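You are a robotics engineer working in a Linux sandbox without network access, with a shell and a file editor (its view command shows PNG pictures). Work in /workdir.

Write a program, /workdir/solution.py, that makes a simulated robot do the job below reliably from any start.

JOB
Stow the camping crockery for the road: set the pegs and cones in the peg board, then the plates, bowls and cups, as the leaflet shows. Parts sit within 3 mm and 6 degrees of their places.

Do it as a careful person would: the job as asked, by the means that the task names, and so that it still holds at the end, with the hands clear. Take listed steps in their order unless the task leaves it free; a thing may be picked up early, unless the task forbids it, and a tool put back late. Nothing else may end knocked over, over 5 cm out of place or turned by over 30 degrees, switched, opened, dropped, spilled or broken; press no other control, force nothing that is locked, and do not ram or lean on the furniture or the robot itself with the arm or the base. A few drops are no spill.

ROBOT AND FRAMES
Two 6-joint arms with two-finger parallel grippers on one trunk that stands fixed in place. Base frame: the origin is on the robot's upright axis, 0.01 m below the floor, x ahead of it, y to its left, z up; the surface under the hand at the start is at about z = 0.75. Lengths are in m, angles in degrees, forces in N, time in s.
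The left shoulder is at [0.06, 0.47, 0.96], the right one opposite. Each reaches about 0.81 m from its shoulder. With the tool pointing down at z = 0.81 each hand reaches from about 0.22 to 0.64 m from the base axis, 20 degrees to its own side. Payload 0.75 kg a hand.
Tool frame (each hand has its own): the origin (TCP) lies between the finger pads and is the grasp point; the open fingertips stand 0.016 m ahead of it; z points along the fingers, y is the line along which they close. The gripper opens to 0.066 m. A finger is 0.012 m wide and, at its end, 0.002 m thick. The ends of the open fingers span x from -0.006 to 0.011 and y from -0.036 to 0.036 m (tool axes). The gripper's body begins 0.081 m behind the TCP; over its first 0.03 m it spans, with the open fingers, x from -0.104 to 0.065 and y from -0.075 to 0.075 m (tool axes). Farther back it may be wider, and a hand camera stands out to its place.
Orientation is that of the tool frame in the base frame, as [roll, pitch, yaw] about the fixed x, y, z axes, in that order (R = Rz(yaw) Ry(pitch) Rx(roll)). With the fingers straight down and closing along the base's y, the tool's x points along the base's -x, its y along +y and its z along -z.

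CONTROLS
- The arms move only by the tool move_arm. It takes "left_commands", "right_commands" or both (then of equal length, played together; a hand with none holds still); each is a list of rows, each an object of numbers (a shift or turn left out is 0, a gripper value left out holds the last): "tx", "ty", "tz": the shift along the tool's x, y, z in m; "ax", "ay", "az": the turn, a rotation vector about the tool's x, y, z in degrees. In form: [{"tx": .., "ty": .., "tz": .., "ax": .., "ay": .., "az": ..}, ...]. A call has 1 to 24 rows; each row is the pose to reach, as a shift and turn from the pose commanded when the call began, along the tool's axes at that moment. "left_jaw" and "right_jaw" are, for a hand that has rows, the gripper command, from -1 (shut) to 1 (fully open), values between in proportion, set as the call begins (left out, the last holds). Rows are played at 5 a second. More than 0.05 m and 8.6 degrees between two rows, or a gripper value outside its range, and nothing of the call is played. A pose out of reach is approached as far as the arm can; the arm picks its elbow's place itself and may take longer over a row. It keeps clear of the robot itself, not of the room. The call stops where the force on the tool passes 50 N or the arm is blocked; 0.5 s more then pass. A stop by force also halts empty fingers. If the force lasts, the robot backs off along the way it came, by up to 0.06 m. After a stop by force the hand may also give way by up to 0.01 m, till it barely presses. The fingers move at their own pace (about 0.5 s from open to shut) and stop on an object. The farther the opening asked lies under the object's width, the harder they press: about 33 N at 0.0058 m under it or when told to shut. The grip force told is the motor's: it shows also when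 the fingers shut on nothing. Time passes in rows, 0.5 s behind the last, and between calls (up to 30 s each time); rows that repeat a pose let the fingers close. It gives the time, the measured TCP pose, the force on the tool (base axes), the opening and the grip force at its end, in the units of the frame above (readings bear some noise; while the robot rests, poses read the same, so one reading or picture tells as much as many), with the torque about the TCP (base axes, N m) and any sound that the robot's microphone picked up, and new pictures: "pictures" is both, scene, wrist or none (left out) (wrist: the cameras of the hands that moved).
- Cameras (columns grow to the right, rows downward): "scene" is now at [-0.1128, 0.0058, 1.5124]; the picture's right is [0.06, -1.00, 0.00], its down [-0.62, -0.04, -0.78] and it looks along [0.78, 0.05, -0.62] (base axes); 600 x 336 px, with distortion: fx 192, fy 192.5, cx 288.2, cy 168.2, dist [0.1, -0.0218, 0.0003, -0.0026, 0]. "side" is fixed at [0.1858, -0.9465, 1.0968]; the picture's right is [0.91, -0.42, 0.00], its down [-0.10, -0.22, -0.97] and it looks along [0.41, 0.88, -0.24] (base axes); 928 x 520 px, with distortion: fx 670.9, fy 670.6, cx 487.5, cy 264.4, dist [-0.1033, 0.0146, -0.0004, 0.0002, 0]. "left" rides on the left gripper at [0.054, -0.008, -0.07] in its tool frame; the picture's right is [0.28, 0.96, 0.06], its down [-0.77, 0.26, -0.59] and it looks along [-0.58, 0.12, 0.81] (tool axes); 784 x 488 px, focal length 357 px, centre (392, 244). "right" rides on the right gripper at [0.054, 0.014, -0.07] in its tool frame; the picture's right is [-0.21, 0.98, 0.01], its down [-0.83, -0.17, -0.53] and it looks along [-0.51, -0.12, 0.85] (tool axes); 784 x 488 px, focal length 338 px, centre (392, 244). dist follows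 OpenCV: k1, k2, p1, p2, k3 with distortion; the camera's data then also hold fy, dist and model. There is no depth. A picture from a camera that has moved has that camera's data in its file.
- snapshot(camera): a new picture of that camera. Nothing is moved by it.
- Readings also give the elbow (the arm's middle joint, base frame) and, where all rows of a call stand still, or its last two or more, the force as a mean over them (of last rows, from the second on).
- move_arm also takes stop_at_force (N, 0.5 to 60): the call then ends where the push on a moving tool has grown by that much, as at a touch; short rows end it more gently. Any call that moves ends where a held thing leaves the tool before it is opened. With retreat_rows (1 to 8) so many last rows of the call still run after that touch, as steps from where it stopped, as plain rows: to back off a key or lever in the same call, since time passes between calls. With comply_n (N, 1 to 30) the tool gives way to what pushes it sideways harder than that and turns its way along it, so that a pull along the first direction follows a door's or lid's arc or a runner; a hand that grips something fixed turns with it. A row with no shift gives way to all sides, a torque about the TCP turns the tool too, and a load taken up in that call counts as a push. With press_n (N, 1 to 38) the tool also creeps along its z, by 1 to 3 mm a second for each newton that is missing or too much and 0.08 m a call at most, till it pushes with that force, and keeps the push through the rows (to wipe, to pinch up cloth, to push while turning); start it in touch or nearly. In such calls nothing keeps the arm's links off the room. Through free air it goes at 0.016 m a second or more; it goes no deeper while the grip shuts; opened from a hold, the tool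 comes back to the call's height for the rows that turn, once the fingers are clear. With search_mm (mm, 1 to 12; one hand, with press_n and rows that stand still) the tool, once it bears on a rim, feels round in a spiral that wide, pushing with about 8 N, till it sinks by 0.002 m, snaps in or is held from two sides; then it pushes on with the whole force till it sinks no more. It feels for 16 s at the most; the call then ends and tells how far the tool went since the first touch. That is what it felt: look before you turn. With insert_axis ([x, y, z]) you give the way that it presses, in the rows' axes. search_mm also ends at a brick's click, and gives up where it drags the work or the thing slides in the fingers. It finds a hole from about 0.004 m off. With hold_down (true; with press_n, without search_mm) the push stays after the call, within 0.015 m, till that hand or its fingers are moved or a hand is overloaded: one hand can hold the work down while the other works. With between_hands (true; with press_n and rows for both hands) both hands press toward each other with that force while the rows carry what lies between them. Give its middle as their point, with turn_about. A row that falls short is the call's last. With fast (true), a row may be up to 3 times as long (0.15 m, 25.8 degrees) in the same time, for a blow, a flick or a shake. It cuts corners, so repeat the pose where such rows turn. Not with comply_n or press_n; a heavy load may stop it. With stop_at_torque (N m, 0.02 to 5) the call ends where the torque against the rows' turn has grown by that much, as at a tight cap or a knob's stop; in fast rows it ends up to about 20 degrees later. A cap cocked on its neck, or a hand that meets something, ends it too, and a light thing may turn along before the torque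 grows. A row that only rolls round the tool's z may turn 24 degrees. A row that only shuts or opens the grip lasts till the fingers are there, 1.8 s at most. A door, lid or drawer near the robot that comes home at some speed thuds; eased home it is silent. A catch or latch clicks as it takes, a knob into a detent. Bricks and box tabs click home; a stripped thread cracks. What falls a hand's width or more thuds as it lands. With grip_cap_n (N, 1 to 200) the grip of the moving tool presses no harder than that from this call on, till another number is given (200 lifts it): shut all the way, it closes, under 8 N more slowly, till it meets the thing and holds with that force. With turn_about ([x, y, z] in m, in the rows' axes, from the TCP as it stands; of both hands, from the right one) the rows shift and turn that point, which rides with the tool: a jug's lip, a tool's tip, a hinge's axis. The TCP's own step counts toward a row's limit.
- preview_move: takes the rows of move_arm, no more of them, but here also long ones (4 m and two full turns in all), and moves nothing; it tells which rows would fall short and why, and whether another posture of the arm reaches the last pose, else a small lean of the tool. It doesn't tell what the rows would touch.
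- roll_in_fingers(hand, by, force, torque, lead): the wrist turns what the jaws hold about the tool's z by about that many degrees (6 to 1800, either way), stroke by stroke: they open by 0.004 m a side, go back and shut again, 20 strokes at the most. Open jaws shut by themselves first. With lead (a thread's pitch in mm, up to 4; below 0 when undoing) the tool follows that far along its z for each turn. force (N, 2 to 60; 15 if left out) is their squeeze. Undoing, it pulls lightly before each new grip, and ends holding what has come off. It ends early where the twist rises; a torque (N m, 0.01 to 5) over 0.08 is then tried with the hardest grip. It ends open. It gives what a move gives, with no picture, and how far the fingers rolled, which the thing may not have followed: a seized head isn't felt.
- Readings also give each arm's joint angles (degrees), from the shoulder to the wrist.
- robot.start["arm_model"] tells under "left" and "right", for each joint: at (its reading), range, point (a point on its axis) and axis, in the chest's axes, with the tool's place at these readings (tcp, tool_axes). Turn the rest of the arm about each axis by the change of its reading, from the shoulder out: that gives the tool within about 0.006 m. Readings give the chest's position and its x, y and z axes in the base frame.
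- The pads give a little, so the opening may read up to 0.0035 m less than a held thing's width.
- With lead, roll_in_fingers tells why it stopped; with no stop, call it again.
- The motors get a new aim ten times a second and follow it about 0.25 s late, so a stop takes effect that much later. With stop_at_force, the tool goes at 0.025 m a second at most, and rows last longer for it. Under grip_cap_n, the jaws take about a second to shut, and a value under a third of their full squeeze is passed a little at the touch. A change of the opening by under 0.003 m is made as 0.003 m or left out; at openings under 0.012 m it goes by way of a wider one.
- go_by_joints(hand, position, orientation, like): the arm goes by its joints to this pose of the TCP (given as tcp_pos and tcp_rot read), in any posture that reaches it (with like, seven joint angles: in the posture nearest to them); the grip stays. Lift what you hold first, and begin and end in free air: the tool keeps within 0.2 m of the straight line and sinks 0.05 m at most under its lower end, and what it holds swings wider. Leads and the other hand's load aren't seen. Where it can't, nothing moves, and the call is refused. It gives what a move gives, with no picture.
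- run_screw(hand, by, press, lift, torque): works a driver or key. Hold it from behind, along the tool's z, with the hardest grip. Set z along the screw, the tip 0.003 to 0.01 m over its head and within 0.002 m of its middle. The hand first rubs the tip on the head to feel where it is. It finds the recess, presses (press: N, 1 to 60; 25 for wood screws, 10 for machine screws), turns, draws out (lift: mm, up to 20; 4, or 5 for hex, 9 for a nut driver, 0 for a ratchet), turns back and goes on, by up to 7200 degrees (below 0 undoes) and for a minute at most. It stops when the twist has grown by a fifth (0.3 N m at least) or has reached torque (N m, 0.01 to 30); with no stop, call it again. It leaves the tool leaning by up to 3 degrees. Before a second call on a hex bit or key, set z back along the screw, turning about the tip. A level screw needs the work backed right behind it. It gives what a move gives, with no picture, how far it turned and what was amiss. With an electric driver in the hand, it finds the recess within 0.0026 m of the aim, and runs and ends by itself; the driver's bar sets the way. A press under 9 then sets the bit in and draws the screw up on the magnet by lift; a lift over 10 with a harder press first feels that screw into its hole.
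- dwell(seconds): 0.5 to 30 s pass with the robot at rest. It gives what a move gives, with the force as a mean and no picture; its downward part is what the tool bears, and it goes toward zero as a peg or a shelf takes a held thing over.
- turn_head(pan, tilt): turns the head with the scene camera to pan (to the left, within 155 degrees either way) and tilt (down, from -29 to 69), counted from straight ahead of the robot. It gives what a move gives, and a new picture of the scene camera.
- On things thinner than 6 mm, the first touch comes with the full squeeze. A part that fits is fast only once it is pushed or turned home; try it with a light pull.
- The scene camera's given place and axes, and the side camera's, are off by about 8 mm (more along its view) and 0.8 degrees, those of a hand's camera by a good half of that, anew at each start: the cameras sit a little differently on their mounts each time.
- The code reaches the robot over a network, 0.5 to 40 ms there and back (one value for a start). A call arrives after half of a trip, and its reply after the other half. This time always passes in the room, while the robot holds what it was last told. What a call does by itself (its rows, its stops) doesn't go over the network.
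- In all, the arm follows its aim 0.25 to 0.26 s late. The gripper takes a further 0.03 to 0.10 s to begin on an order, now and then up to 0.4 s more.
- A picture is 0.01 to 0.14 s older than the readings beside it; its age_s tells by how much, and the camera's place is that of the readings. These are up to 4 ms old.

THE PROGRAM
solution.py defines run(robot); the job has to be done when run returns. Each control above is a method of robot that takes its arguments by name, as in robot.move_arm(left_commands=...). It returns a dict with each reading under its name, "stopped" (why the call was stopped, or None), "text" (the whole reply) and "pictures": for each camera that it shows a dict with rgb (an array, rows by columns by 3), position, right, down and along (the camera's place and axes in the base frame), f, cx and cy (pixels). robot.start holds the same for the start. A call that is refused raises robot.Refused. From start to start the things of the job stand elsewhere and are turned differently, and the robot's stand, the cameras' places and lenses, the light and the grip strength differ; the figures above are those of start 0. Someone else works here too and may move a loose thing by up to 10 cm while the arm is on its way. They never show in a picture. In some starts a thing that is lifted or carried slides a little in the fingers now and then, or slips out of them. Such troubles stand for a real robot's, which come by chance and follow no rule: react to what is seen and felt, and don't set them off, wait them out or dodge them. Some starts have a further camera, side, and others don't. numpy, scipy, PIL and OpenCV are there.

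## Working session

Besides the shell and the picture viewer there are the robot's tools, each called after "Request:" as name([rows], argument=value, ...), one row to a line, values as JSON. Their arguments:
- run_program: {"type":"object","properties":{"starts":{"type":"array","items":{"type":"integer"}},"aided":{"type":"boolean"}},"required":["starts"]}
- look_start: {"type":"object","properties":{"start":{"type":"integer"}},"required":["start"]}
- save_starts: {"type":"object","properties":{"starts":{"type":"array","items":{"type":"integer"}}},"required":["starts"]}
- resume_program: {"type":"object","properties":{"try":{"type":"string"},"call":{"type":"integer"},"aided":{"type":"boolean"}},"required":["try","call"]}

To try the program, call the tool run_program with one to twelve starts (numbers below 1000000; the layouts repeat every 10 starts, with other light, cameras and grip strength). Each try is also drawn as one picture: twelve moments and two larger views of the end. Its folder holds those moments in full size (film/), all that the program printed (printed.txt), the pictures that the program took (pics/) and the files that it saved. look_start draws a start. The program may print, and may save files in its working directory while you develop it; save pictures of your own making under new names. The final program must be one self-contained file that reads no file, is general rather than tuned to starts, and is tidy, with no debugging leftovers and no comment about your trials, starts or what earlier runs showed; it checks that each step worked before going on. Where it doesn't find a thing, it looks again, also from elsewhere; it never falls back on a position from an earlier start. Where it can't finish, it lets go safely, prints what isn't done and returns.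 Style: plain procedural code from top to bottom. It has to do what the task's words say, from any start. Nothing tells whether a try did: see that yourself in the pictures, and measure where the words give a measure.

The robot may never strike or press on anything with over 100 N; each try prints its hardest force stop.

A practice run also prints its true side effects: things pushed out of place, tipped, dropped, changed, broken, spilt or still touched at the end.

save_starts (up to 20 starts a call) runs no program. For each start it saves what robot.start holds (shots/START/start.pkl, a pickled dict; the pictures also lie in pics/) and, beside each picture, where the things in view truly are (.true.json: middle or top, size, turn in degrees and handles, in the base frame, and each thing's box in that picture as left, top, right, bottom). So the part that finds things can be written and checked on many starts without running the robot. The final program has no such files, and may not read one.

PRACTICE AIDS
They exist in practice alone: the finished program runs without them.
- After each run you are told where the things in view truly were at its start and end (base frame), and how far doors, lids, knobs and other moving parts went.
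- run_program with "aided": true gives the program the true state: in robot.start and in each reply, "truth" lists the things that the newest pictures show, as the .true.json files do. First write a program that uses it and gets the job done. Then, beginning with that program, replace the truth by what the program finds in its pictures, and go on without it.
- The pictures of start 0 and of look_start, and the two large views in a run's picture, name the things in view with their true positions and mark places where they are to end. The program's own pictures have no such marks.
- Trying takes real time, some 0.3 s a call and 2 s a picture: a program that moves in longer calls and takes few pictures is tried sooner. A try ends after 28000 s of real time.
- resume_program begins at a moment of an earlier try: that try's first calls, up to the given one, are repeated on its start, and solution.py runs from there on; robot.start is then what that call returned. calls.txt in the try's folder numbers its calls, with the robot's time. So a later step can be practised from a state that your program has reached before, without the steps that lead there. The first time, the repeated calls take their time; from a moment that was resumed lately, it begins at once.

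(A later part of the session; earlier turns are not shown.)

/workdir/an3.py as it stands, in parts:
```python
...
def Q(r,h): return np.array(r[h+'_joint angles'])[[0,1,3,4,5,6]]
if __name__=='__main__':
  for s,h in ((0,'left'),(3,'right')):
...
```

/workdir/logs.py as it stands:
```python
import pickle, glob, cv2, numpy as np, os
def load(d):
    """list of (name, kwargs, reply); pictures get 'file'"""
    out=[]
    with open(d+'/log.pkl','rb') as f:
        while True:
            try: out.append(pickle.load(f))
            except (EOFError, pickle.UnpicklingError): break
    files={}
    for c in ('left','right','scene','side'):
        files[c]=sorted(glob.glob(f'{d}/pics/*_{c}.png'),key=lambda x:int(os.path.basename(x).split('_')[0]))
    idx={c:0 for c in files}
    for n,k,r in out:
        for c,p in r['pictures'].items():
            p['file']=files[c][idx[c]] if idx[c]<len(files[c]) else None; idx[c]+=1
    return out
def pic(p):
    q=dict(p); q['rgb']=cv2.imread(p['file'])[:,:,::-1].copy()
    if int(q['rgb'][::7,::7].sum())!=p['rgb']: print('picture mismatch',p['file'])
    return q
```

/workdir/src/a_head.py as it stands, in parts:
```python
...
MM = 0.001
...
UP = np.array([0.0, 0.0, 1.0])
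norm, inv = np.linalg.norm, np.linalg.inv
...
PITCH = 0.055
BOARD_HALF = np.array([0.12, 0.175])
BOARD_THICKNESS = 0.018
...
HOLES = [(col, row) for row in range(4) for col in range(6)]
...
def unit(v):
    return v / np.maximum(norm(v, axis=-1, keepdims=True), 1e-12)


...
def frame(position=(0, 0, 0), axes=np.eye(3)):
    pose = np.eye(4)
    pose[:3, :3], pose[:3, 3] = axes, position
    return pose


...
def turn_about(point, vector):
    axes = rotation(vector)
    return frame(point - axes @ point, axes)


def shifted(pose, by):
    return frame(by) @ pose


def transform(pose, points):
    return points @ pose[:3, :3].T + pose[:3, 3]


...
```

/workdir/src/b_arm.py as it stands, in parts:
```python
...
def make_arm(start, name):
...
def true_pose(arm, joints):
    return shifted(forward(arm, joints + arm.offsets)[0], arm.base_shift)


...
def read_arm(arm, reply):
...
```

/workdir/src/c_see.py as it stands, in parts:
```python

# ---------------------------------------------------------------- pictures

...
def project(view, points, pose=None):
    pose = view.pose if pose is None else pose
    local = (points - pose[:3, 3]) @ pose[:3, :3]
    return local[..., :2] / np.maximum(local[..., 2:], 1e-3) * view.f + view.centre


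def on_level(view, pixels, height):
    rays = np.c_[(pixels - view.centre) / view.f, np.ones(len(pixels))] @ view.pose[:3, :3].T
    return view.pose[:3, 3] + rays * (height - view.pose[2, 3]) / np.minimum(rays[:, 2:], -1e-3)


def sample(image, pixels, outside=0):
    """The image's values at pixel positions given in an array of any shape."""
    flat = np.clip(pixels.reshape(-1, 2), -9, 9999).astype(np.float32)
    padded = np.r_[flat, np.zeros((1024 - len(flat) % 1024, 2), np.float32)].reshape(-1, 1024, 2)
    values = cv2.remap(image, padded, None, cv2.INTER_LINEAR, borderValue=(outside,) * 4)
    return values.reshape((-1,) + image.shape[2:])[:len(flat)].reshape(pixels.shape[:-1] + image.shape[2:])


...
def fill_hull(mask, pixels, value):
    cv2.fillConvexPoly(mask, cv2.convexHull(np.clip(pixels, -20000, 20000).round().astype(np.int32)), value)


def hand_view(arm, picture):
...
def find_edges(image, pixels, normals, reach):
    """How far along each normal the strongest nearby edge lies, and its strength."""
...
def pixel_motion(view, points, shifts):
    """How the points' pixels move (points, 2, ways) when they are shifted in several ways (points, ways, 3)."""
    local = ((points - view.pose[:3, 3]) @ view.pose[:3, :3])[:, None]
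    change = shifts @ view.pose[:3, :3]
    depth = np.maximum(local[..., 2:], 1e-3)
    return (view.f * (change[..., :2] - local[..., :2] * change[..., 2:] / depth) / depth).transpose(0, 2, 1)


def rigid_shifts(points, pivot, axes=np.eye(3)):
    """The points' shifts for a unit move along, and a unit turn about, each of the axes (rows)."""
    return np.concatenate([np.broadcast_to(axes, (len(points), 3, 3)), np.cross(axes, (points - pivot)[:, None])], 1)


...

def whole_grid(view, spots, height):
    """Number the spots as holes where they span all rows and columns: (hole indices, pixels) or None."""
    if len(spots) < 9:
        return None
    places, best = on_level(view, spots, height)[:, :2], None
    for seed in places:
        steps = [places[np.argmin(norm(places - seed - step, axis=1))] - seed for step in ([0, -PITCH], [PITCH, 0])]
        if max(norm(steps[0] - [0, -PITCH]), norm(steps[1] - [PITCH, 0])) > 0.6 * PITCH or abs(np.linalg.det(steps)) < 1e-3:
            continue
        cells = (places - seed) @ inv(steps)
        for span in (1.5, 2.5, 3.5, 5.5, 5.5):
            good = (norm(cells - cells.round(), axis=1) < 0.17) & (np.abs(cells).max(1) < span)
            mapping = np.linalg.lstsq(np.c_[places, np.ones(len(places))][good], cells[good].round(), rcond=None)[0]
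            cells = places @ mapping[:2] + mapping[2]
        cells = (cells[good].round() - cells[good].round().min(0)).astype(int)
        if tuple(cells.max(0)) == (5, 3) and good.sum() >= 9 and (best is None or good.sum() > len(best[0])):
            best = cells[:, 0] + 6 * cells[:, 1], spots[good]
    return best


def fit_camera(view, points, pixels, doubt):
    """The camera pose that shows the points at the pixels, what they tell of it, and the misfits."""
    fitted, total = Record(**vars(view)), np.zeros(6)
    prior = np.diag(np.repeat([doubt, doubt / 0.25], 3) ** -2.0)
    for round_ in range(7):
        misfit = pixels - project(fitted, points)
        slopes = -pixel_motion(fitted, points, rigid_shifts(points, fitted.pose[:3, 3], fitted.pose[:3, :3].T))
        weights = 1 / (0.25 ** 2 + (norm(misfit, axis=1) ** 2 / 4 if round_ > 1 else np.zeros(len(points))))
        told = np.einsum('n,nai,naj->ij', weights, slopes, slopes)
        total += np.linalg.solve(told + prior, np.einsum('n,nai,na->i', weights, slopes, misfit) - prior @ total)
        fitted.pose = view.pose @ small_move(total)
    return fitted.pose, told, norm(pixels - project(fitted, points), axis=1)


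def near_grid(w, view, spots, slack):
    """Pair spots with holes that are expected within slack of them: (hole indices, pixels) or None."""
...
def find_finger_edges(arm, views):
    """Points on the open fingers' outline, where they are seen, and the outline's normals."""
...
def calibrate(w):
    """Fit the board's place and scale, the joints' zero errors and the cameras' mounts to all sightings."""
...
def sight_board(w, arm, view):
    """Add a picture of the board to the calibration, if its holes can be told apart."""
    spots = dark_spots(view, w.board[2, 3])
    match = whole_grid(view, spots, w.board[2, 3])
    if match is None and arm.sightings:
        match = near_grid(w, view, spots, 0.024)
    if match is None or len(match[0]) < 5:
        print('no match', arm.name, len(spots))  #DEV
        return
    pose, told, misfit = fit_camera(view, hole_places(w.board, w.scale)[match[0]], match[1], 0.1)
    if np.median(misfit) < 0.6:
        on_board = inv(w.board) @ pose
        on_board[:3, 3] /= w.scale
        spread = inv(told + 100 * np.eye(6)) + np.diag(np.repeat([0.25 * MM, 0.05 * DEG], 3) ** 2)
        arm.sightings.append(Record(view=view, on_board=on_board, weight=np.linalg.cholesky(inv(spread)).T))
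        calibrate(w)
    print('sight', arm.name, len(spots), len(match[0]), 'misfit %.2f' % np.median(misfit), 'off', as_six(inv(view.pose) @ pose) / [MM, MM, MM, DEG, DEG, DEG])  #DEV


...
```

View /workdir/v/a.png

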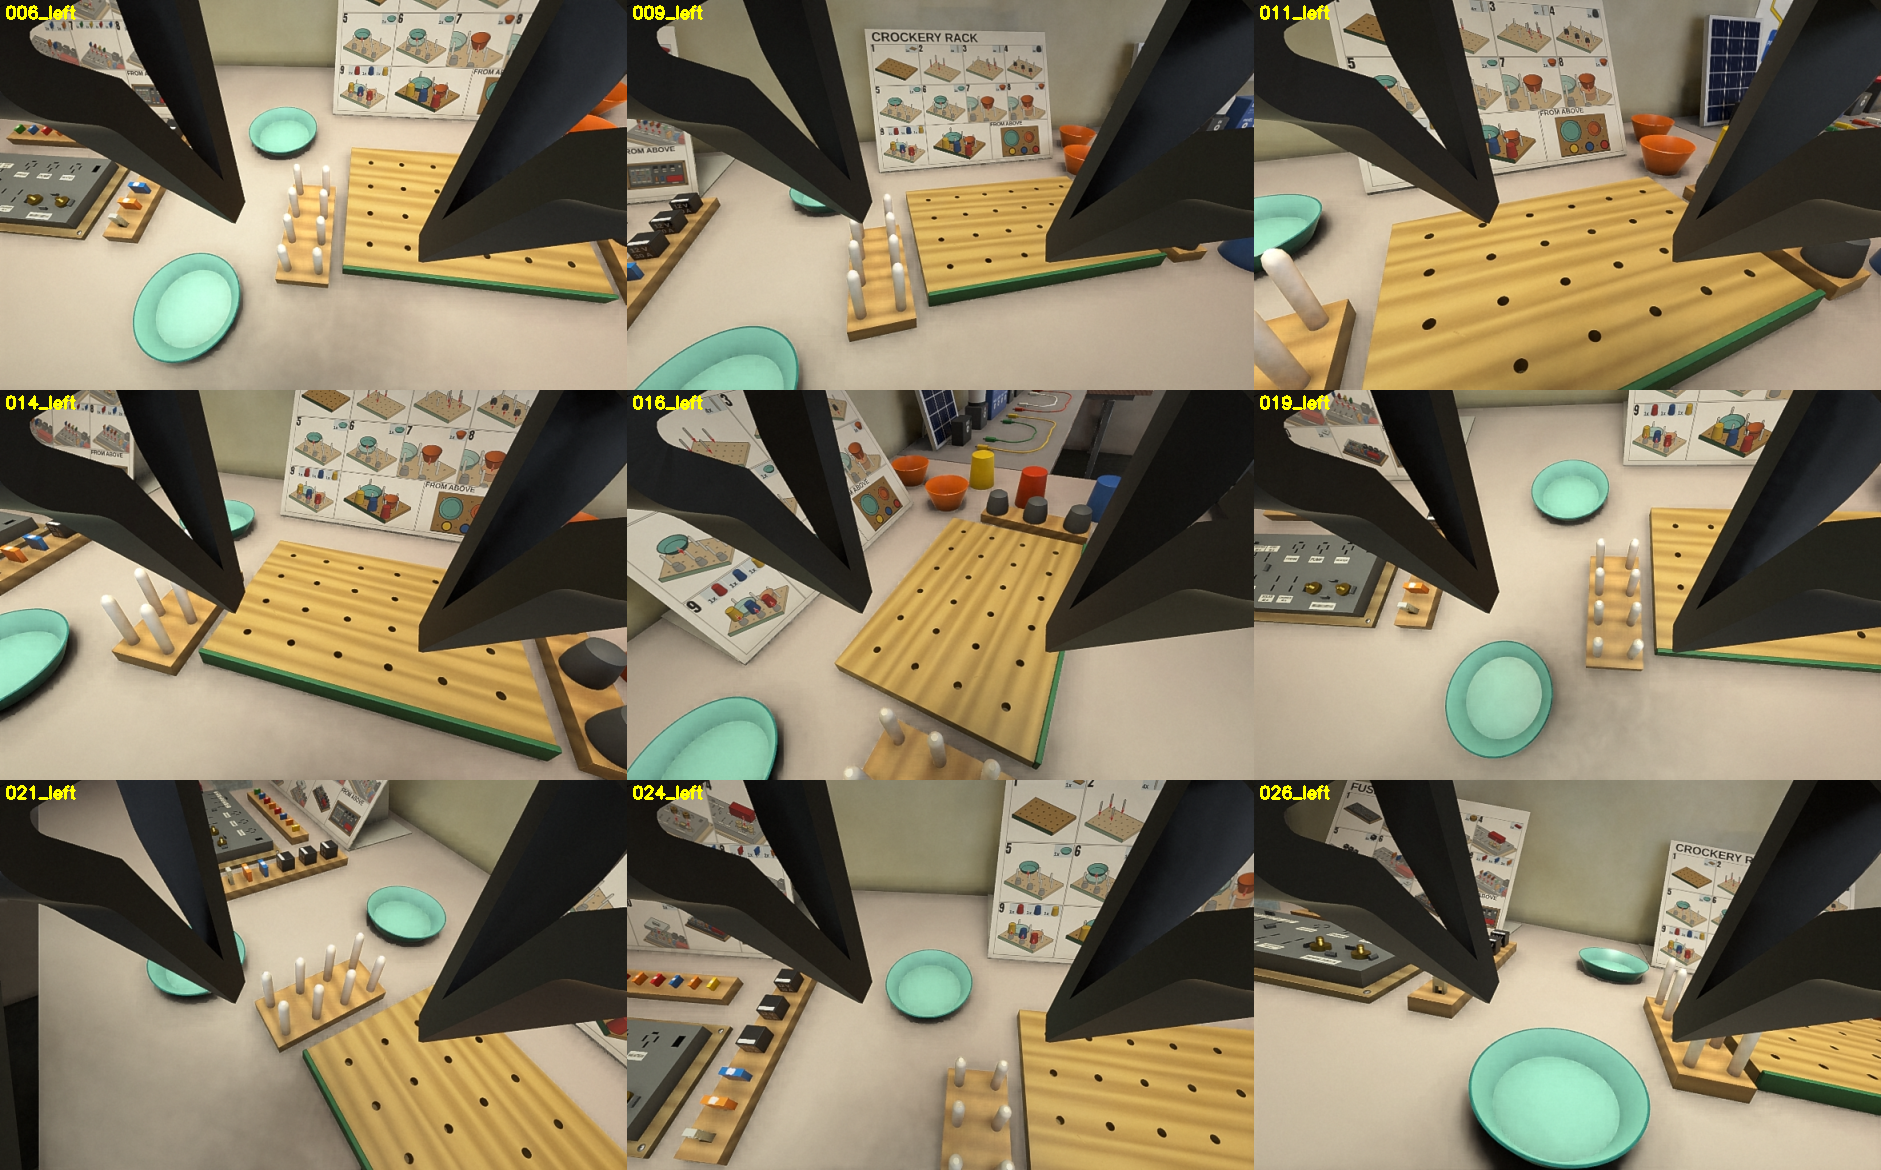

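View /workdir/v/b.png

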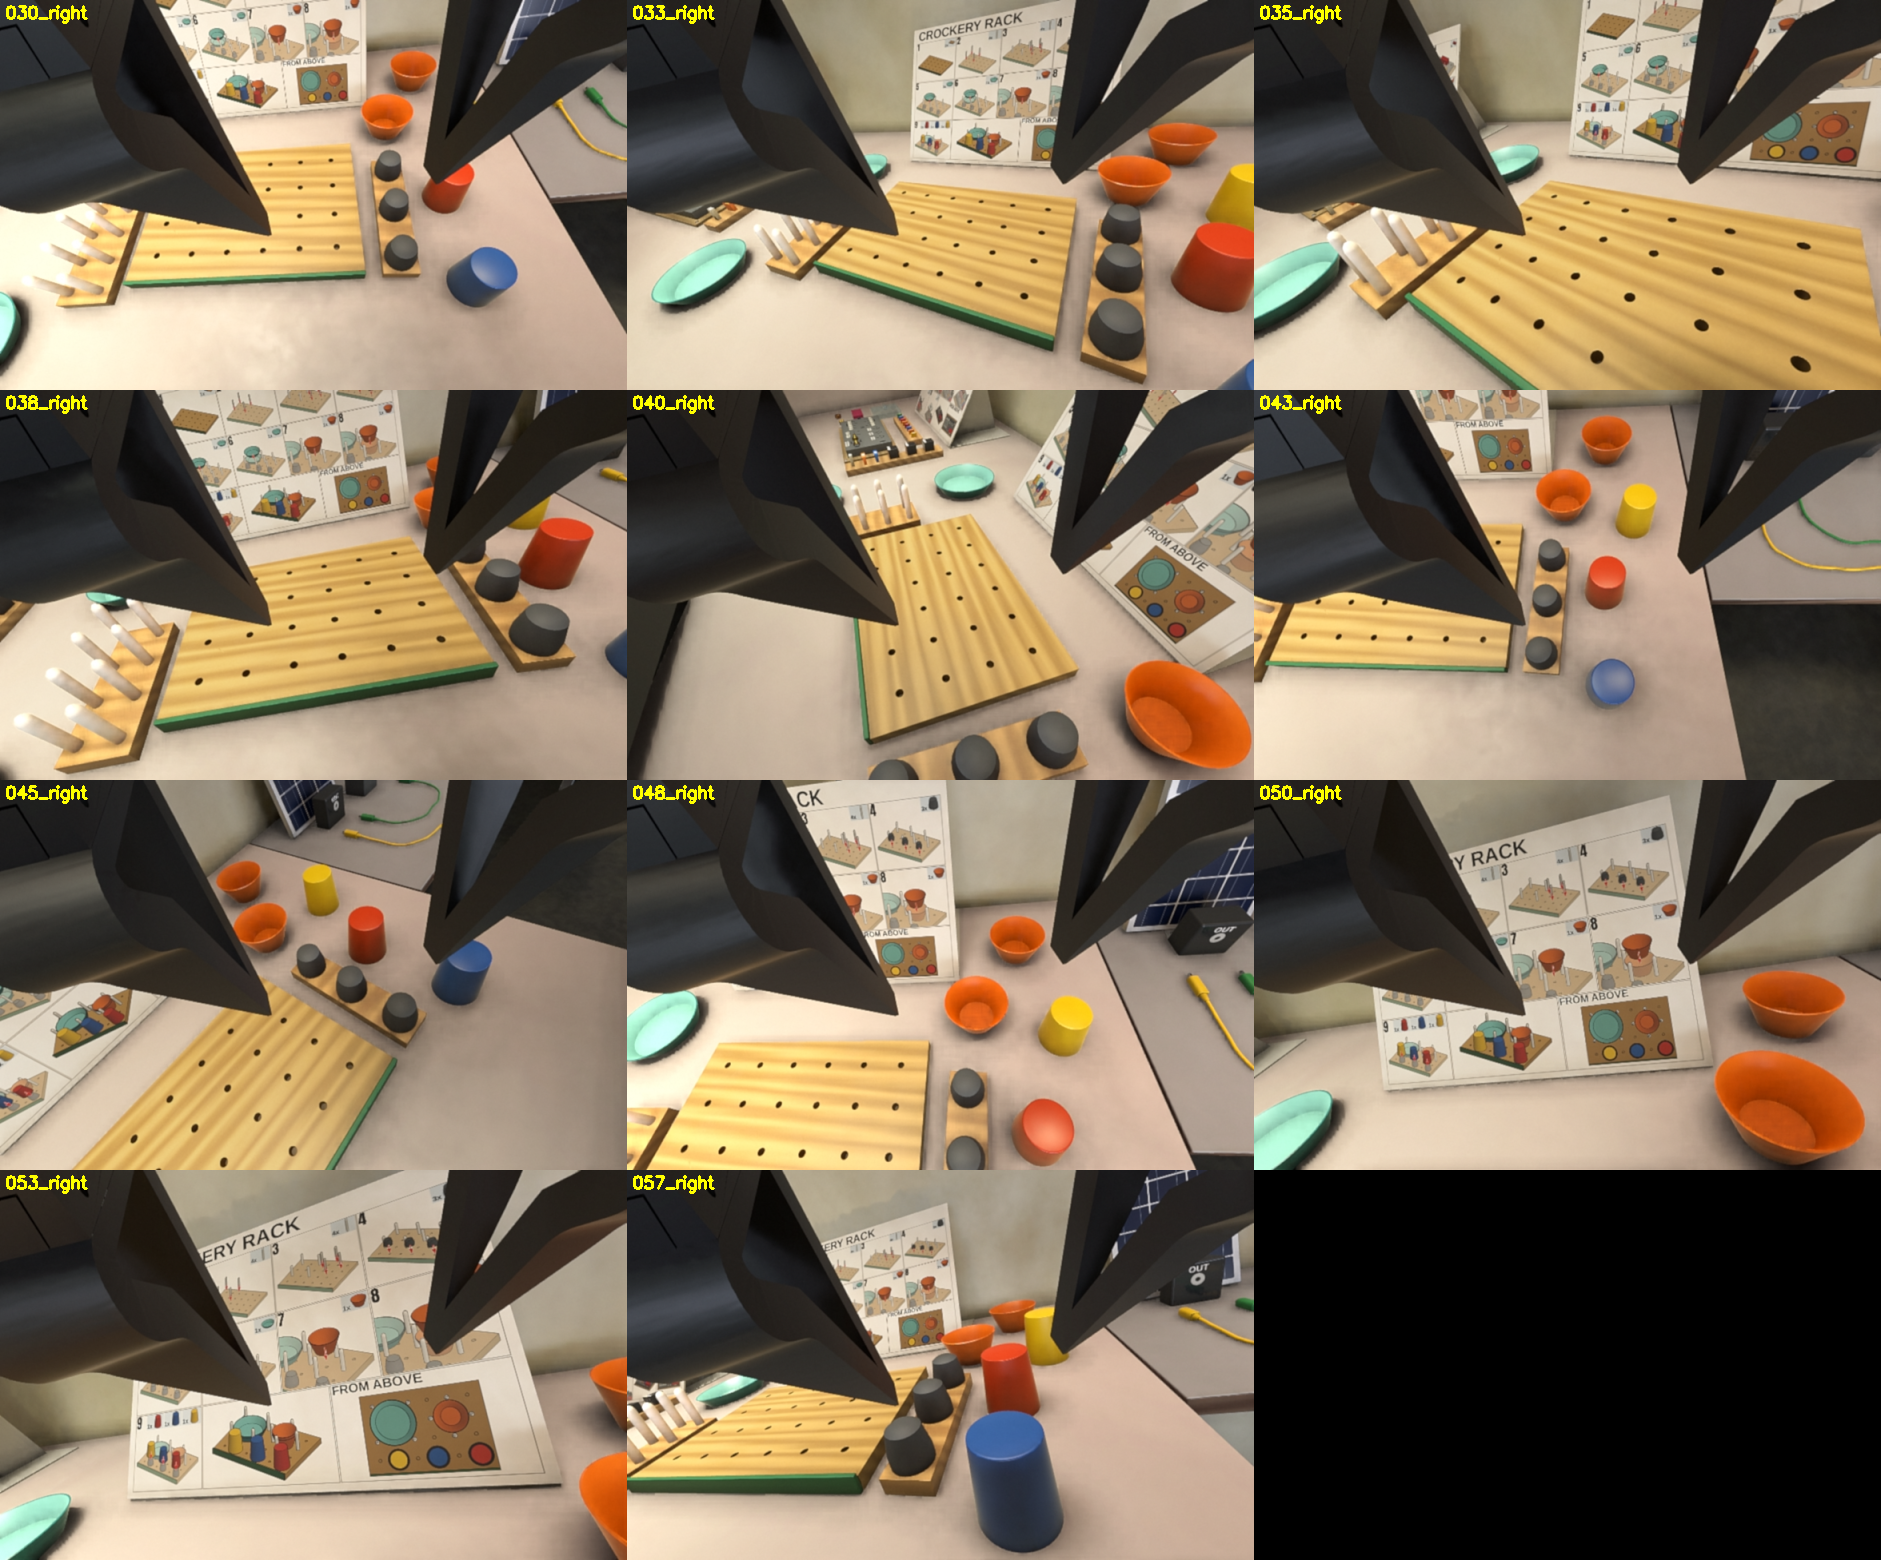

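View /workdir/start0/pics/000_side.png

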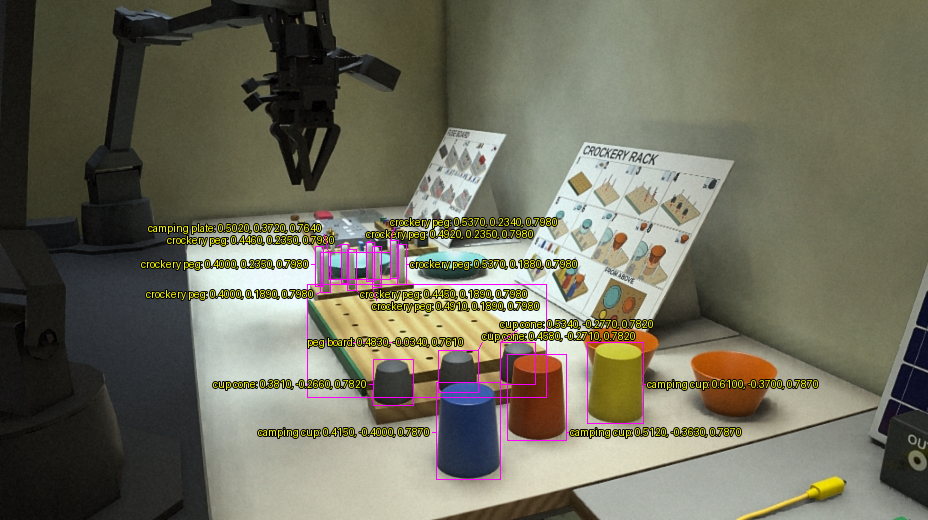

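```bash
cd /workdir && python3 - <<'EOF'
import re
s=open('src/c_see.py').read()
a=s.index('def whole_grid'); b=s.index('def fit_camera')
new='''def number_holes(view, spots, height):
    """Number the spots of an empty board by where their lattice ends: (hole indices, pixels) or None."""
    places, members = on_level(view, spots, height)[:, :2], np.zeros(len(spots), bool)
    for seed in places:
        steps = [places[np.argmin(norm(places - seed - step, axis=1))] - seed for step in ([0, -PITCH], [PITCH, 0])]
        if max(norm(steps[0] - [0, -PITCH]), norm(steps[1] - [PITCH, 0])) > 0.6 * PITCH or abs(np.linalg.det(steps)) < 1e-3:
            continue
        cells = (places - seed) @ inv(steps)
        for span in (1.5, 2.5, 3.5, 5.5, 5.5):
            good = (norm(cells - cells.round(), axis=1) < 0.17) & (np.abs(cells).max(1) < span)
            mapping = np.linalg.lstsq(np.c_[places, np.ones(len(places))][good], cells[good].round(), rcond=None)[0]
            cells = places @ mapping[:2] + mapping[2]
        if good.sum() > members.sum():
            members, lattice = good, cells[good].round()
    if members.sum() < 8 or (np.ptp(lattice, axis=0) < 2).any():
        return None
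    to_picture, scores = cv2.findHomography(lattice, spots[members], cv2.RANSAC, 2)[0], {}
    if to_picture is None:
        return None
    for hole in HOLES:
        window = np.median(lattice, axis=0).round() - hole + HOLES
        shown = sample(view.clear, cv2.perspectiveTransform(window[None], to_picture)[0]) > 0.9
        found = norm(window[:, None] - lattice, axis=2).min(1) < 0.5
        scores[tuple(window[0])] = found.sum() - 0.7 * (shown & ~found).sum()
    second, first = sorted(scores, key=scores.get)[-2:]
    cells = (lattice - first).astype(int)
    inside = ((cells >= 0) & (cells <= HOLES[-1])).all(1)
    return (cells[inside] @ [1, 6], spots[members][inside]) if scores[first] > scores[second] + 1.5 else None


'''
s=s[:a]+new+s[b:]
s=s.replace('''    match = whole_grid(view, spots, w.board[2, 3])
    if match is None and arm.sightings:
        match = near_grid(w, view, spots, 0.024)
''','''    match = near_grid(w, view, spots, 0.024) if len(arm.sightings) > 3 else number_holes(view, spots, w.board[2, 3])
''')
open('src/c_see.py','w').write(s)
EOF
cat > offline.py <<'EOF'
import glob, numpy as np, cv2, pickle, os, sys, types
import logs
np.set_printoptions(suppress=True, precision=2, linewidth=200)
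S=types.ModuleType('S'); sys.modules['S']=S
exec(compile(''.join(open(f).read() for f in sorted(glob.glob('/workdir/src/[a-h]_*.py'))),'parts','exec'),S.__dict__)
S.LOG=S.Record(n=0)
def world(run):
    L=logs.load(run); start=dict(L[0][2])
    w=S.Record(robot=None,arms=[S.make_arm(start,n) for n in ('left','right')],scale=1.0,board=S.frame([0.51,0,S.TABLE_Z+S.BOARD_THICKNESS]),things=[])
    w.calibration=np.r_[w.board[:3,3],0,1,np.zeros(30)]
    return w,L
def shots(w,L,first=0,last=10**9):
    for i,(n,k,r) in enumerate(L):
        if i>last: return
        if 'left_tcp_pos' in r: reply=r
        if i>=max(first,1):
            for arm in w.arms:
                if arm.name in r['pictures']:
                    for a in w.arms: S.read_arm(a,reply)
                    v=S.hand_view(arm,logs.pic(r['pictures'][arm.name])); v.n=i
                    yield v
def surveyed(run,count=8):
    w,L=world(run); V={'left':[],'right':[]}
    for v in shots(w,L):
        arm=v.arm; V[arm.name].append(v)
        if len(V[arm.name])<=count: S.sight_board(w,arm,v)
        if len(V[arm.name])==count:
            for _ in range(2):
                arm.finger_edges=S.find_finger_edges(arm,V[arm.name]); S.calibrate(w)
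    for vs in V.values():
        for v in vs: v.pose=S.true_pose(v.arm,v.joints)@v.arm.mount
    return w,L,V
def report(w):
    print('board', w.calibration[:5] * [1000, 1000, 1000, 1 / S.DEG, 100], 'cost', w.fit.cost, len(w.fit.fun))
    for arm, own in zip(w.arms, w.calibration[5:].reshape(2, -1) * S.CALIBRATION_DOUBT):
        print(own[:6] / S.DEG, own[6:9] / S.MM, own[9:12] / S.DEG, own[12:] / S.MM)
if __name__=='__main__':
    for run in sys.argv[1:]:
        w,L,V=surveyed(run); report(w)
EOF
python3 offline.py runs/008_start{1,2,7,9}
```

```text
sight left 13 10 misfit 0.14 off [ 21.63 -11.95  12.77  -1.68   4.1   -3.66]
sight left 18 16 misfit 0.12 off [-2.79  3.43 -1.03  0.21  0.21  1.74]
sight left 18 18 misfit 0.11 off [-0.41  0.62 -0.23  0.08  0.06  0.  ]
sight left 16 16 misfit 0.10 off [-0.3  -0.46  0.3   0.02  0.02  0.  ]
sight left 22 21 misfit 0.10 off [-0.62  0.28 -0.88  0.05  0.05  0.05]
no match left 2
sight left 12 9 misfit 0.20 off [ 0.72 -2.18 -0.25 -0.4  -0.23 -0.17]
sight left 11 9 misfit 0.08 off [-0.6  -0.07 -0.4  -0.1  -0.1   0.01]
sight right 17 16 misfit 0.10 off [ 1.87  5.    5.97  2.01  0.51 -0.64]
sight right 21 21 misfit 0.08 off [-0.81 -0.09  2.74  0.01 -0.27  0.22]
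sight right 20 20 misfit 0.12 off [-0.24  0.61  0.14 -0.   -0.05 -0.  ]
sight right 21 20 misfit 0.10 off [ 0.07 -0.26  0.18 -0.01  0.02 -0.07]
sight right 23 23 misfit 0.12 off [-0.57 -0.04 -0.15 -0.03 -0.14 -0.03]
sight right 7 7 misfit 0.08 off [-0.36 -0.96  0.03 -0.03  0.04  0.09]
sight right 12 12 misfit 0.10 off [-0.72 -0.45  0.24 -0.06  0.14  0.12]
sight right 11 9 misfit 0.05 off [ 0.18  0.67 -0.54  0.01 -0.02  0.02]
board [502.23 -54.11 764.79  -6.68 105.43] cost 146.71397351351752 194
[ 0.93  0.01  0.25 -2.78  0.26 -1.39] [-1.52 -2.58 -4.56] [ 0.64  0.17 -0.76] [-0.28 -0.85 -0.39]
[-0.78 -0.11  0.17  1.92  1.04 -0.97] [-0.83 -3.86  2.81] [ 0.01 -0.68  0.14] [0.28 0.85 0.52]
sight left 14 12 misfit 0.12 off [29.2  -3.72 -0.4  -0.32  3.57 -3.27]
sight left 16 16 misfit 0.05 off [-4.5   7.1   2.28  0.03  0.55  0.43]
sight left 19 19 misfit 0.07 off [-0.07  0.2   1.56  0.08  0.01  0.05]
sight left 20 19 misfit 0.06 off [ 0.47 -0.36 -0.77 -0.03 -0.03  0.02]
sight left 24 24 misfit 0.12 off [ 0.16  0.93  1.15 -0.05  0.15 -0.04]
sight left 7 7 misfit 0.10 off [ 0.43  0.47 -0.1  -0.1  -0.02  0.06]
sight left 11 10 misfit 0.12 off [ 1.15 -1.19 -0.32 -0.18 -0.08 -0.02]
sight left 10 9 misfit 0.08 off [ 0.55 -0.37  0.06 -0.05 -0.01 -0.07]
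sight right 15 14 misfit 0.09 off [ 2.75  6.17 -0.19  1.45  2.41  0.6 ]
sight right 19 18 misfit 0.06 off [ 4.3   2.86  0.01 -0.4  -0.9   0.45]
sight right 20 20 misfit 0.05 off [ 0.14 -0.41 -0.08  0.04 -0.02 -0.07]
sight right 19 19 misfit 0.04 off [ 0.89  1.33 -0.02  0.19  0.06  0.03]
sight right 22 21 misfit 0.05 off [ 0.2  -0.5   1.24 -0.2   0.14  0.15]
no match right 1
sight right 10 10 misfit 0.09 off [-2.31 -1.87  0.55 -0.26  0.15  0.03]
sight right 11 11 misfit 0.07 off [-0.65  0.01  0.31  0.14 -0.07 -0.04]
board [514.47 -42.14 758.12  -4.14 103.6 ] cost 203.24535823040978 194
[-0.14  0.01 -0.16 -0.64  0.63  0.17] [4.78 5.   2.4 ] [-0.11  0.36 -0.1 ] [-0.04  0.26  0.14]
[-0.37  0.05 -0.5   2.14 -0.64 -0.81] [2.17 6.34 3.31] [ 0.49  0.25 -0.36] [ 0.04 -0.26  0.23]
sight left 14 13 misfit 0.08 off [  6.18  -6.68 -17.9    2.13   5.15  -7.37]
sight left 20 19 misfit 0.08 off [ 3.94  2.73  0.4   0.58 -0.15 -0.75]
sight left 19 19 misfit 0.09 off [-0.18  0.27 -1.09  0.17 -0.11 -0.03]
sight left 19 19 misfit 0.09 off [ 0.21  0.21  0.61 -0.01 -0.    0.03]
sight left 19 19 misfit 0.09 off [ 0.07  0.63  0.61 -0.08  0.1   0.11]
no match left 4
sight left 9 9 misfit 0.15 off [ 0.53 -1.36 -0.32 -0.18 -0.09 -0.17]
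sight left 8 8 misfit 0.08 off [ 0.48 -0.09  0.47 -0.06 -0.11 -0.14]
sight right 18 17 misfit 0.09 off [ -6.6  -11.56  -5.26  -0.7    0.43   0.11]
sight right 24 22 misfit 0.09 off [-0.32  1.37  1.03 -0.07 -0.32  0.43]
sight right 20 20 misfit 0.10 off [-0.51  0.17 -0.25 -0.07 -0.08 -0.11]
sight right 21 20 misfit 0.09 off [-0.37 -1.08 -0.82 -0.07  0.18 -0.19]
sight right 24 24 misfit 0.12 off [-0.08  0.25 -0.14  0.04 -0.17 -0.02]
sight right 6 6 misfit 0.09 off [ 1.18 -0.18 -1.58 -0.12 -0.2  -0.03]
sight right 12 12 misfit 0.11 off [-1.07 -1.29  0.07 -0.17  0.25  0.01]
sight right 8 7 misfit 0.07 off [ 0.31  0.36 -0.91 -0.05 -0.06 -0.07]
board [518.   -25.63 756.37  -4.68 101.77] cost 174.13835500650424 194
[-0.97 -0.12  0.06  1.63  0.91  3.38] [-0.9  -0.13 -4.03] [-0.16 -0.16 -0.37] [ 0.19  0.01 -0.3 ]
[ 0.16 -0.07  0.25  0.54 -1.25 -1.45] [-4.02 -1.51  0.92] [-0.28 -0.88 -0.09] [-0.19 -0.01  0.74]
sight left 15 11 misfit 0.11 off [ 57.62 -30.03 -54.6   -0.78   2.    -2.98]
no match left 16
sight left 20 20 misfit 0.07 off [-6.23  5.7   4.53 -1.13  1.63  2.  ]
sight left 19 19 misfit 0.07 off [ 0.36  0.67  0.28 -0.02  0.09  0.03]
sight left 24 24 misfit 0.12 off [-0.19 -0.71 -0.07 -0.05 -0.02 -0.07]
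no match left 8
sight left 14 11 misfit 0.11 off [ 2.13 -0.64  0.32 -0.09 -0.1  -0.03]
sight left 12 12 misfit 0.11 off [ 0.38 -0.09  0.81  0.06 -0.04 -0.04]
sight right 16 14 misfit 0.08 off [ 6.23  5.54 -8.51  0.28 -1.2   1.54]
sight right 21 19 misfit 0.13 off [-1.32  0.2   0.41  0.33 -0.02  0.13]
sight right 23 22 misfit 0.08 off [-0.49 -0.05 -0.21 -0.01 -0.04 -0.02]
sight right 21 20 misfit 0.09 off [ 0.23  0.42  0.51 -0.03 -0.09 -0.1 ]
sight right 24 21 misfit 0.08 off [-0.27 -0.49 -0.81 -0.1  -0.04 -0.  ]
sight right 8 7 misfit 0.10 off [ 0.01  0.03 -0.27 -0.04 -0.02  0.03]
sight right 14 14 misfit 0.07 off [-1.25 -1.06  0.35 -0.15  0.19  0.08]
sight right 19 18 misfit 0.08 off [ 0.22 -0.39 -0.4  -0.07  0.01  0.02]
board [530.39 -77.63 759.94  -8.    95.66] cost 102.48858942893663 188
[ 0.48 -0.04 -0.37 -0.59 -0.05 -3.91] [-0.54  3.14 -4.02] [-0.22 -0.12 -0.02] [-0.14  0.04 -0.89]
[-0.33  0.02 -0.08  0.43  0.79  2.01] [ 3.09 -0.59 -8.97] [-0.25  0.08  0.09] [ 0.14 -0.04  1.22]
```

```bash
cd /workdir && cat > src/d_things.py <<'EOF'


# ---------------------------------------------------------------- finding the parts

# Each part's outer profile (radius, height) as it is stowed, from the face that it rests on.
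PROFILES = {'peg': [(6.2, 0), (6.2, 66), (2.5, 71)], 'cone': [(22, 0), (17, 40)], 'cup': [(31, 0), (24, 72)],
            'plate': [(50, 0), (70, 27.5)], 'bowl': [(26, 0), (46, 46)]}
HUES = {'teal': (165, 35), 'orange': (18, 16), 'red': (4, 16), 'yellow': (49, 14), 'blue': (218, 30)}


def profile(w, thing):
    return MM * w.scale * np.array(PROFILES[thing.kind])


def outline(view, shape, poses, count):
    """Points on the visible edges of a turned shape at each pose, their pixels and the edges' normals."""
    eye = np.einsum('nji,nj->ni', poses[:, :3, :3], view.pose[:3, 3] - poses[:, :3, 3])
    facing, distance = np.arctan2(eye[:, 1:2], eye[:, :1]), norm(eye[:, :2], axis=1, keepdims=True) + 1e-6
    spacing = (2 * shape[-1, 1] + np.pi * (shape[0, 0] + 2 * shape[-1, 0])) / count
    points, tangents, halves = [], [], []

    def on_shape(angle, radius, height):
        return np.stack(np.broadcast_arrays(radius * np.cos(angle), radius * np.sin(angle), height), -1)

    for low, high in zip(shape, shape[1:]):
        rise = high - low
        halves.append(np.arccos(np.clip((low[0] + rise[0] * (eye[:, 2:] - low[1]) / rise[1]) / distance, -1, 1)))
        steps = int(norm(rise) / spacing) + 1
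        radii, heights = (low + (np.arange(steps)[:, None] + 0.5) / steps * rise).T
        for angle in (facing - halves[-1], facing + halves[-1]):
            points.append(on_shape(angle, radii, heights))
            tangents.append(on_shape(angle, rise[0] + 0 * radii, rise[1]) * (np.sin(halves[-1]) > 0.2)[..., None])
    for end, open_to_eye, arc in ((0, eye[:, 2:] < 0, np.pi), (-1, eye[:, 2:] > shape[-1, 1], 2 * np.pi)):
        half, steps = np.where(open_to_eye, np.pi, halves[end]), int(arc * shape[end, 0] / spacing) + 2
        angle = facing + half * np.linspace(-1, 1, 2 * steps + 1)[1::2]
        points.append(on_shape(angle, *shape[end]))
        tangents.append(on_shape(angle + np.pi / 2, 1.0 * (half > 0.2), 0))
    points = np.concatenate(points, 1) @ poses[:, :3, :3].transpose(0, 2, 1) + poses[:, None, :3, 3]
    tangents = unit(np.concatenate(tangents, 1)) @ poses[:, :3, :3].transpose(0, 2, 1)
    pixels = project(view, points)
    return points, pixels, unit(project(view, points + 0.1 * MM * tangents) - pixels)[..., ::-1] * [1, -1]


def surface(shape, pose, count=16):
    angles = np.linspace(0, 2 * np.pi, count, endpoint=False)
    return transform(pose, np.array([[r * np.cos(a), r * np.sin(a), z] for r, z in shape for a in angles]))


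def middle(w, thing, pose=None):
    return transform(thing.pose if pose is None else pose, UP * profile(w, thing)[-1, 1] / 2)


def colour_map(view, colour):
    """Where the picture may show the given colour."""
    if colour not in view.maps:
        hue, saturation, value = cv2.split(cv2.cvtColor(cv2.GaussianBlur(view.rgb, (0, 0), 1.2) / 255, cv2.COLOR_RGB2HSV))
        light = np.percentile(value[view.clear > 0], 75)
        if colour == 'white':
            mask = (saturation < 0.4) & (value > 0.55 * light)
        elif colour == 'grey':
            mask = (saturation < 0.35) & (value < 0.62 * light)
        else:
            centre, width = HUES[colour]
            mask = (np.abs((hue - centre + 180) % 360 - 180) < width) & (saturation > (0.15 if centre > 90 else 0.5))
        view.maps[colour] = mask.astype(np.float32)
    return view.maps[colour]


def edge_map(view):
    """Each pixel's edge direction as a doubled angle's cosine and sine, faded where the edge is faint."""
    if 'edges' not in view.maps:
        soft = cv2.GaussianBlur(view.rgb, (0, 0), 0.9)
        across, down = cv2.Sobel(soft, -1, 1, 0) / 8, cv2.Sobel(soft, -1, 0, 1) / 8
        parts = np.dstack([(across ** 2 - down ** 2).sum(2), (2 * across * down).sum(2), (across ** 2 + down ** 2).sum(2)])
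        parts = cv2.GaussianBlur(parts, (0, 0), 0.8)
        view.maps['edges'] = parts[..., :2] / (parts[..., 2:] + 40)
    return view.maps['edges']


def open_to_view(w, view, thing, place):
    """Where neither the fingers nor a nearer part cover the picture."""
    mask, eye = view.clear.copy(), view.pose[:3, 3]
    for other in w.things:
        if other is not thing and other.pose is not None:
            points = surface(profile(w, other) + [1.5 * MM, 0], other.pose)
            offset = middle(w, other) - place
            nearer = offset[2] > 0 if norm(offset[:2]) < 0.012 else norm((place + offset - eye)[:2]) < norm((place - eye)[:2])
            if nearer and ((points - eye) @ view.pose[:3, 2]).min() > 0.01 and not (thing.holder and not other.holder):
                fill_hull(mask, project(view, points), 0)
    return mask


def likeness(w, thing, views, poses):
    """From 0 to 1, how well the views show the part's outline and colour at each pose."""
    shape = profile(w, thing)
    core = surface(np.array([shape[0] * 0.6 + [0, 0.2 * shape[-1, 1]], shape[-1] * [0.6, 0.85]]), np.eye(4), 5)
    core = core @ poses[:, :3, :3].transpose(0, 2, 1) + poses[:, None, :3, 3]
    total, weight = np.zeros(len(poses)), np.full(len(poses), 0.15)
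    for view in views:
        mask = open_to_view(w, view, thing, middle(w, thing, poses[0])) if len(poses) == 1 else view.clear
        pixels = project(view, core)
        shown = sample(mask, pixels)
        coloured = (sample(colour_map(view, thing.colour), pixels) * shown).sum(1) / (shown.sum(1) + 0.01)
        shown, likely = shown.mean(1), coloured > 0.45
        if likely.any():
            _, pixels, normals = outline(view, shape, poses[likely], 36)
            seen = sample(mask, pixels) * norm(normals, axis=2)
            doubled = np.stack([normals[..., 0] ** 2 - normals[..., 1] ** 2, 2 * normals.prod(2)], 2)
            along = np.maximum((sample(edge_map(view), pixels) * doubled).sum(2), 0) ** 2
            shown[likely] = seen.sum(1) / (norm(normals, axis=2).sum(1) + 0.01)
            total[likely] += (shown ** 2 * coloured)[likely] * (along * seen).sum(1) / (seen.sum(1) + 0.01)
        weight += shown ** 2
    return total / weight


def fit_part(w, thing, views, pose, doubt, reaches=(8, 5, 3, 2, 2), axes=np.eye(3), pivot=None):
    """Move the pose till the outline lies on the views' edges; gives it and the share of the outline that does."""
    shape, total, start = profile(w, thing), np.zeros(6), pose
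    pivot = pose[:3, 3] if pivot is None else pivot
    masks = [open_to_view(w, view, thing, middle(w, thing, pose)) for view in views]
    prior = np.diag(np.maximum(doubt, 1e-6) ** -2.0)
    for reach in reaches:
        slopes, offsets, firm = [], [], []
        for view, mask in zip(views, masks):
            points, pixels, normals = (each[0] for each in outline(view, shape, pose[None], 110))
            seen = sample(mask, pixels) * norm(normals, axis=1) > 0.9
            if seen.sum() > 8:
                offset, strength = find_edges(view.rgb, pixels[seen], normals[seen], reach)
                motion = pixel_motion(view, points[seen], rigid_shifts(points[seen], pivot + total[:3] @ axes, axes))
                slopes.append(np.einsum('na,nai->ni', normals[seen], motion))
                offsets.append(offset)
                firm.append(strength ** 2 / (strength ** 2 + 25))
        if not slopes:
            return start, 0.0
        slopes, offsets, firm, step = np.concatenate(slopes), np.concatenate(offsets), np.concatenate(firm), np.zeros(6)
        for width in (reach, reach / 2, reach / 3):
            weighted = slopes.T * firm / (1 + ((offsets - slopes @ step) / width) ** 2) ** 2 / 2
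            step = np.linalg.solve(weighted @ slopes + prior, weighted @ offsets - prior @ total)
        total += step
        pose = shifted(turn_about(pivot, total[3:] @ axes) @ start, total[:3] @ axes)
    return pose, np.mean((np.abs(offsets - slopes @ step) < 1.3) & (firm > 0.4))


def level_under(w, places):
    """The height of the board or the table under each place."""
    on_board = (np.abs(transform(inv(w.board), places)[..., :2]) < BOARD_HALF * w.scale).all(-1)
    return w.board[2, 3] - BOARD_THICKNESS * w.scale * ~on_board


def spread_poses(low, high, step, height):
    x, y = np.meshgrid(np.arange(low[0], high[0], step), np.arange(low[1], high[1], step))
    poses = np.tile(np.eye(4), (x.size, 1, 1))
    poses[:, :3, 3] = np.c_[x.ravel(), y.ravel(), np.full(x.size, height)]
    return poses


def best_poses(poses, scores, count, apart):
    chosen, scores = [], scores.copy()
    while len(chosen) < count and scores.max() > 0.1:
        chosen.append((scores.max(), poses[scores.argmax()]))
        scores[norm(poses[:, :2, 3] - chosen[-1][1][:2, 3], axis=1) < apart] = 0
    return chosen
EOF
cat >> offline.py <<'EOF'
def draw(v,items,scale=1,color=(255,0,255),im=None):
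    if im is None: im=cv2.resize(v.rgb.astype(np.uint8)[:,:,::-1],None,fx=scale,fy=scale,interpolation=cv2.INTER_CUBIC)
    for shape,pose in items:
        p,px,n=S.outline(v,shape,pose[None],70)
        for q,m in zip(px[0],n[0]):
            if np.linalg.norm(m)>.5 and abs(q).max()<3000: cv2.circle(im,tuple(int(round(c)) for c in (q+.5)*scale-.5),1 if scale>1 else 0,color,-1)
    return im
EOF
cat > an8.py <<'EOF'
from offline import *
import time, io, contextlib
for run in sys.argv[1:]:
    with contextlib.redirect_stdout(io.StringIO()): w,L,V=surveyed(run)
    table=w.board[2,3]-S.BOARD_THICKNESS*w.scale
    print(run,w.scale,table)
    for kind,colour,arm,n,lift,step in [('peg','white','left',8,0.018,0.0025),('plate','teal','left',2,0,0.003),('cone','grey','right',3,0.018,0.003),('bowl','orange','right',2,0,0.003),('cup','red','right',1,0,0.003),('cup','yellow','right',1,0,0.003),('cup','blue','right',1,0,0.003)]:
        t=time.time()
        th=S.Record(kind=kind,colour=colour,holder=None,pose=None)
        poses=S.spread_poses([0.25,0.05] if arm=='left' else [0.25,-0.52],[0.85,0.52] if arm=='left' else [0.85,-0.1],step,table+lift*w.scale)
        sc=S.likeness(w,th,V[arm][:8],poses)
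        out=[]
        for s,p in S.best_poses(poses,sc,n+2,0.025):
            q,sh=S.fit_part(w,th,V[arm][:8],p,np.array([.005,.005,.005,0,0,0]),(4,3,2))
            out.append('%.2f/%.2f(%d %d %.1f)'%(s,sh,q[0,3]*1000,q[1,3]*1000,(q[2,3]-table)*1000))
        print(kind,colour,'%.1fs'%(time.time()-t),*out)
EOF
python3 an8.py runs/008_start{1,2,7,9}
```

```text
runs/008_start1 1.0543482280917948 0.7458070730151783
peg white 2.5s 0.48/0.99(415 184 18.5) 0.43/0.95(510 172 18.0) 0.42/0.94(516 219 18.1) 0.41/0.96(422 232 18.5) 0.38/0.97(462 178 18.4) 0.36/0.99(469 225 18.5) 0.35/0.96(563 213 18.1) 0.34/0.95(557 166 17.8) 0.29/0.67(789 142 20.1) 0.27/0.63(770 144 15.7)
plate teal 0.6s 0.58/0.77(503 332 -3.4) 0.56/0.81(677 208 -2.8) 0.18/0.46(480 343 0.5) 0.16/0.47(673 182 0.5)
cone grey 0.6s 0.55/0.70(361 -275 14.9) 0.55/0.71(518 -288 15.3) 0.53/0.66(440 -281 14.8) 0.17/0.53(730 -175 22.0) 0.14/0.52(766 -174 20.6)
bowl orange 0.7s 0.57/0.77(635 -323 3.0) 0.46/0.71(772 -432 3.1) 0.20/0.27(465 -401 -0.3) 0.16/0.54(754 -207 0.5)
cup red 0.3s 0.71/0.92(468 -406 -0.8) 0.12/0.14(478 -425 4.0) 0.11/0.16(456 -387 -2.5)
cup yellow 0.2s 0.66/0.90(583 -424 -0.5) 0.11/0.22(595 -438 3.8)
cup blue 0.2s 0.64/0.93(361 -413 -0.0) 0.16/0.30(367 -438 1.7)
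runs/008_start2 1.0359971438468498 0.7394671968699859
peg white 1.8s 0.48/0.95(488 223 18.6) 0.47/0.96(481 177 18.7) 0.45/0.97(349 243 16.9) 0.45/0.97(441 230 18.8) 0.36/0.95(435 184 18.6) 0.34/0.50(405 363 20.3) 0.34/0.96(389 190 18.7) 0.27/0.94(395 236 18.7) 0.26/0.57(801 159 19.1) 0.23/0.85(343 196 18.3)
plate teal 0.3s 0.74/0.77(677 261 -2.0) 0.73/0.86(471 363 -2.0) 0.23/0.34(659 242 -1.1) 0.22/0.41(654 269 -1.4)
cone grey 0.4s 0.65/0.74(536 -290 14.8) 0.56/0.68(458 -280 14.7) 0.56/0.70(381 -269 15.3) 0.17/0.62(774 -167 19.6) 0.17/0.53(800 -159 20.4)
bowl orange 0.5s 0.60/0.76(660 -307 2.7) 0.55/0.79(704 -438 3.4) 0.20/0.57(787 -193 -0.6) 0.16/0.35(492 -368 -0.0)
cup red 0.2s 0.68/0.80(496 -373 -0.6)
cup yellow 0.2s 0.68/0.82(592 -405 0.2) 0.12/0.26(609 -422 1.5)
cup blue 0.2s 0.66/0.90(404 -369 -0.3) 0.10/0.21(413 -390 0.2)
runs/008_start7 1.017686109773498 0.7380470223872784
peg white 1.9s 0.52/0.99(451 241 17.9) 0.51/0.97(543 241 17.5) 0.51/0.97(497 195 18.0) 0.48/0.95(543 195 17.7) 0.48/0.99(405 195 17.8) 0.45/0.99(451 195 17.9) 0.44/0.95(497 241 17.9) 0.44/0.99(405 241 18.1) 0.29/0.67(791 125 19.5) 0.25/0.50(838 115 19.6)
plate teal 0.4s 0.68/0.76(524 366 -2.9) 0.67/0.84(735 258 -2.3) 0.22/0.42(714 239 0.7) 0.21/0.44(509 344 -0.1)
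cone grey 0.5s 0.66/0.69(527 -247 15.2) 0.64/0.68(451 -246 14.7) 0.53/0.59(375 -246 18.7) 0.15/0.30(779 -511 19.4) 0.11/0.32(755 -504 16.3)
bowl orange 0.4s 0.56/0.74(660 -289 2.4) 0.40/0.74(777 -390 2.6) 0.17/0.29(478 -335 -1.4)
cup red 0.2s 0.72/0.90(481 -338 -0.3) 0.11/0.15(493 -360 -0.6)
cup yellow 0.2s 0.66/0.86(568 -375 -0.6) 0.11/0.13(584 -392 1.1)
cup blue 0.2s 0.54/0.86(274 -223 0.8) 0.14/0.30(250 -257 2.3)
runs/008_start9 0.9565830765487926 0.742723367424101
peg white 2.2s 0.49/0.96(433 137 16.8) 0.45/0.95(438 180 16.6) 0.44/0.91(480 175 17.3) 0.41/0.92(475 132 17.4) 0.38/0.85(524 169 17.0) 0.37/0.93(561 122 17.8) 0.37/0.82(566 165 16.7) 0.34/0.71(804 93 20.6) 0.34/0.92(518 127 17.8) 0.31/0.62(829 88 18.8)
plate teal 0.4s 0.76/0.90(394 305 -3.1) 0.64/0.85(722 202 -2.9) 0.25/0.43(703 186 0.3) 0.20/0.44(704 221 -1.9)
cone grey 0.5s 0.66/0.76(545 -303 13.5) 0.61/0.72(404 -277 13.1) 0.60/0.75(475 -290 13.2) 0.14/0.43(791 -207 18.0)
bowl orange 0.4s 0.65/0.75(654 -333 2.4) 0.63/0.85(774 -422 1.2) 0.19/0.28(487 -371 -0.0) 0.14/0.38(791 -439 0.2)
cup red 0.2s 0.77/0.96(490 -375 -1.1) 0.10/0.15(503 -395 1.4)
cup yellow 0.4s 0.72/0.93(606 -443 -1.2) 0.11/0.24(618 -458 2.2)
cup blue 0.2s 0.63/0.91(357 -359 -0.5)
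```

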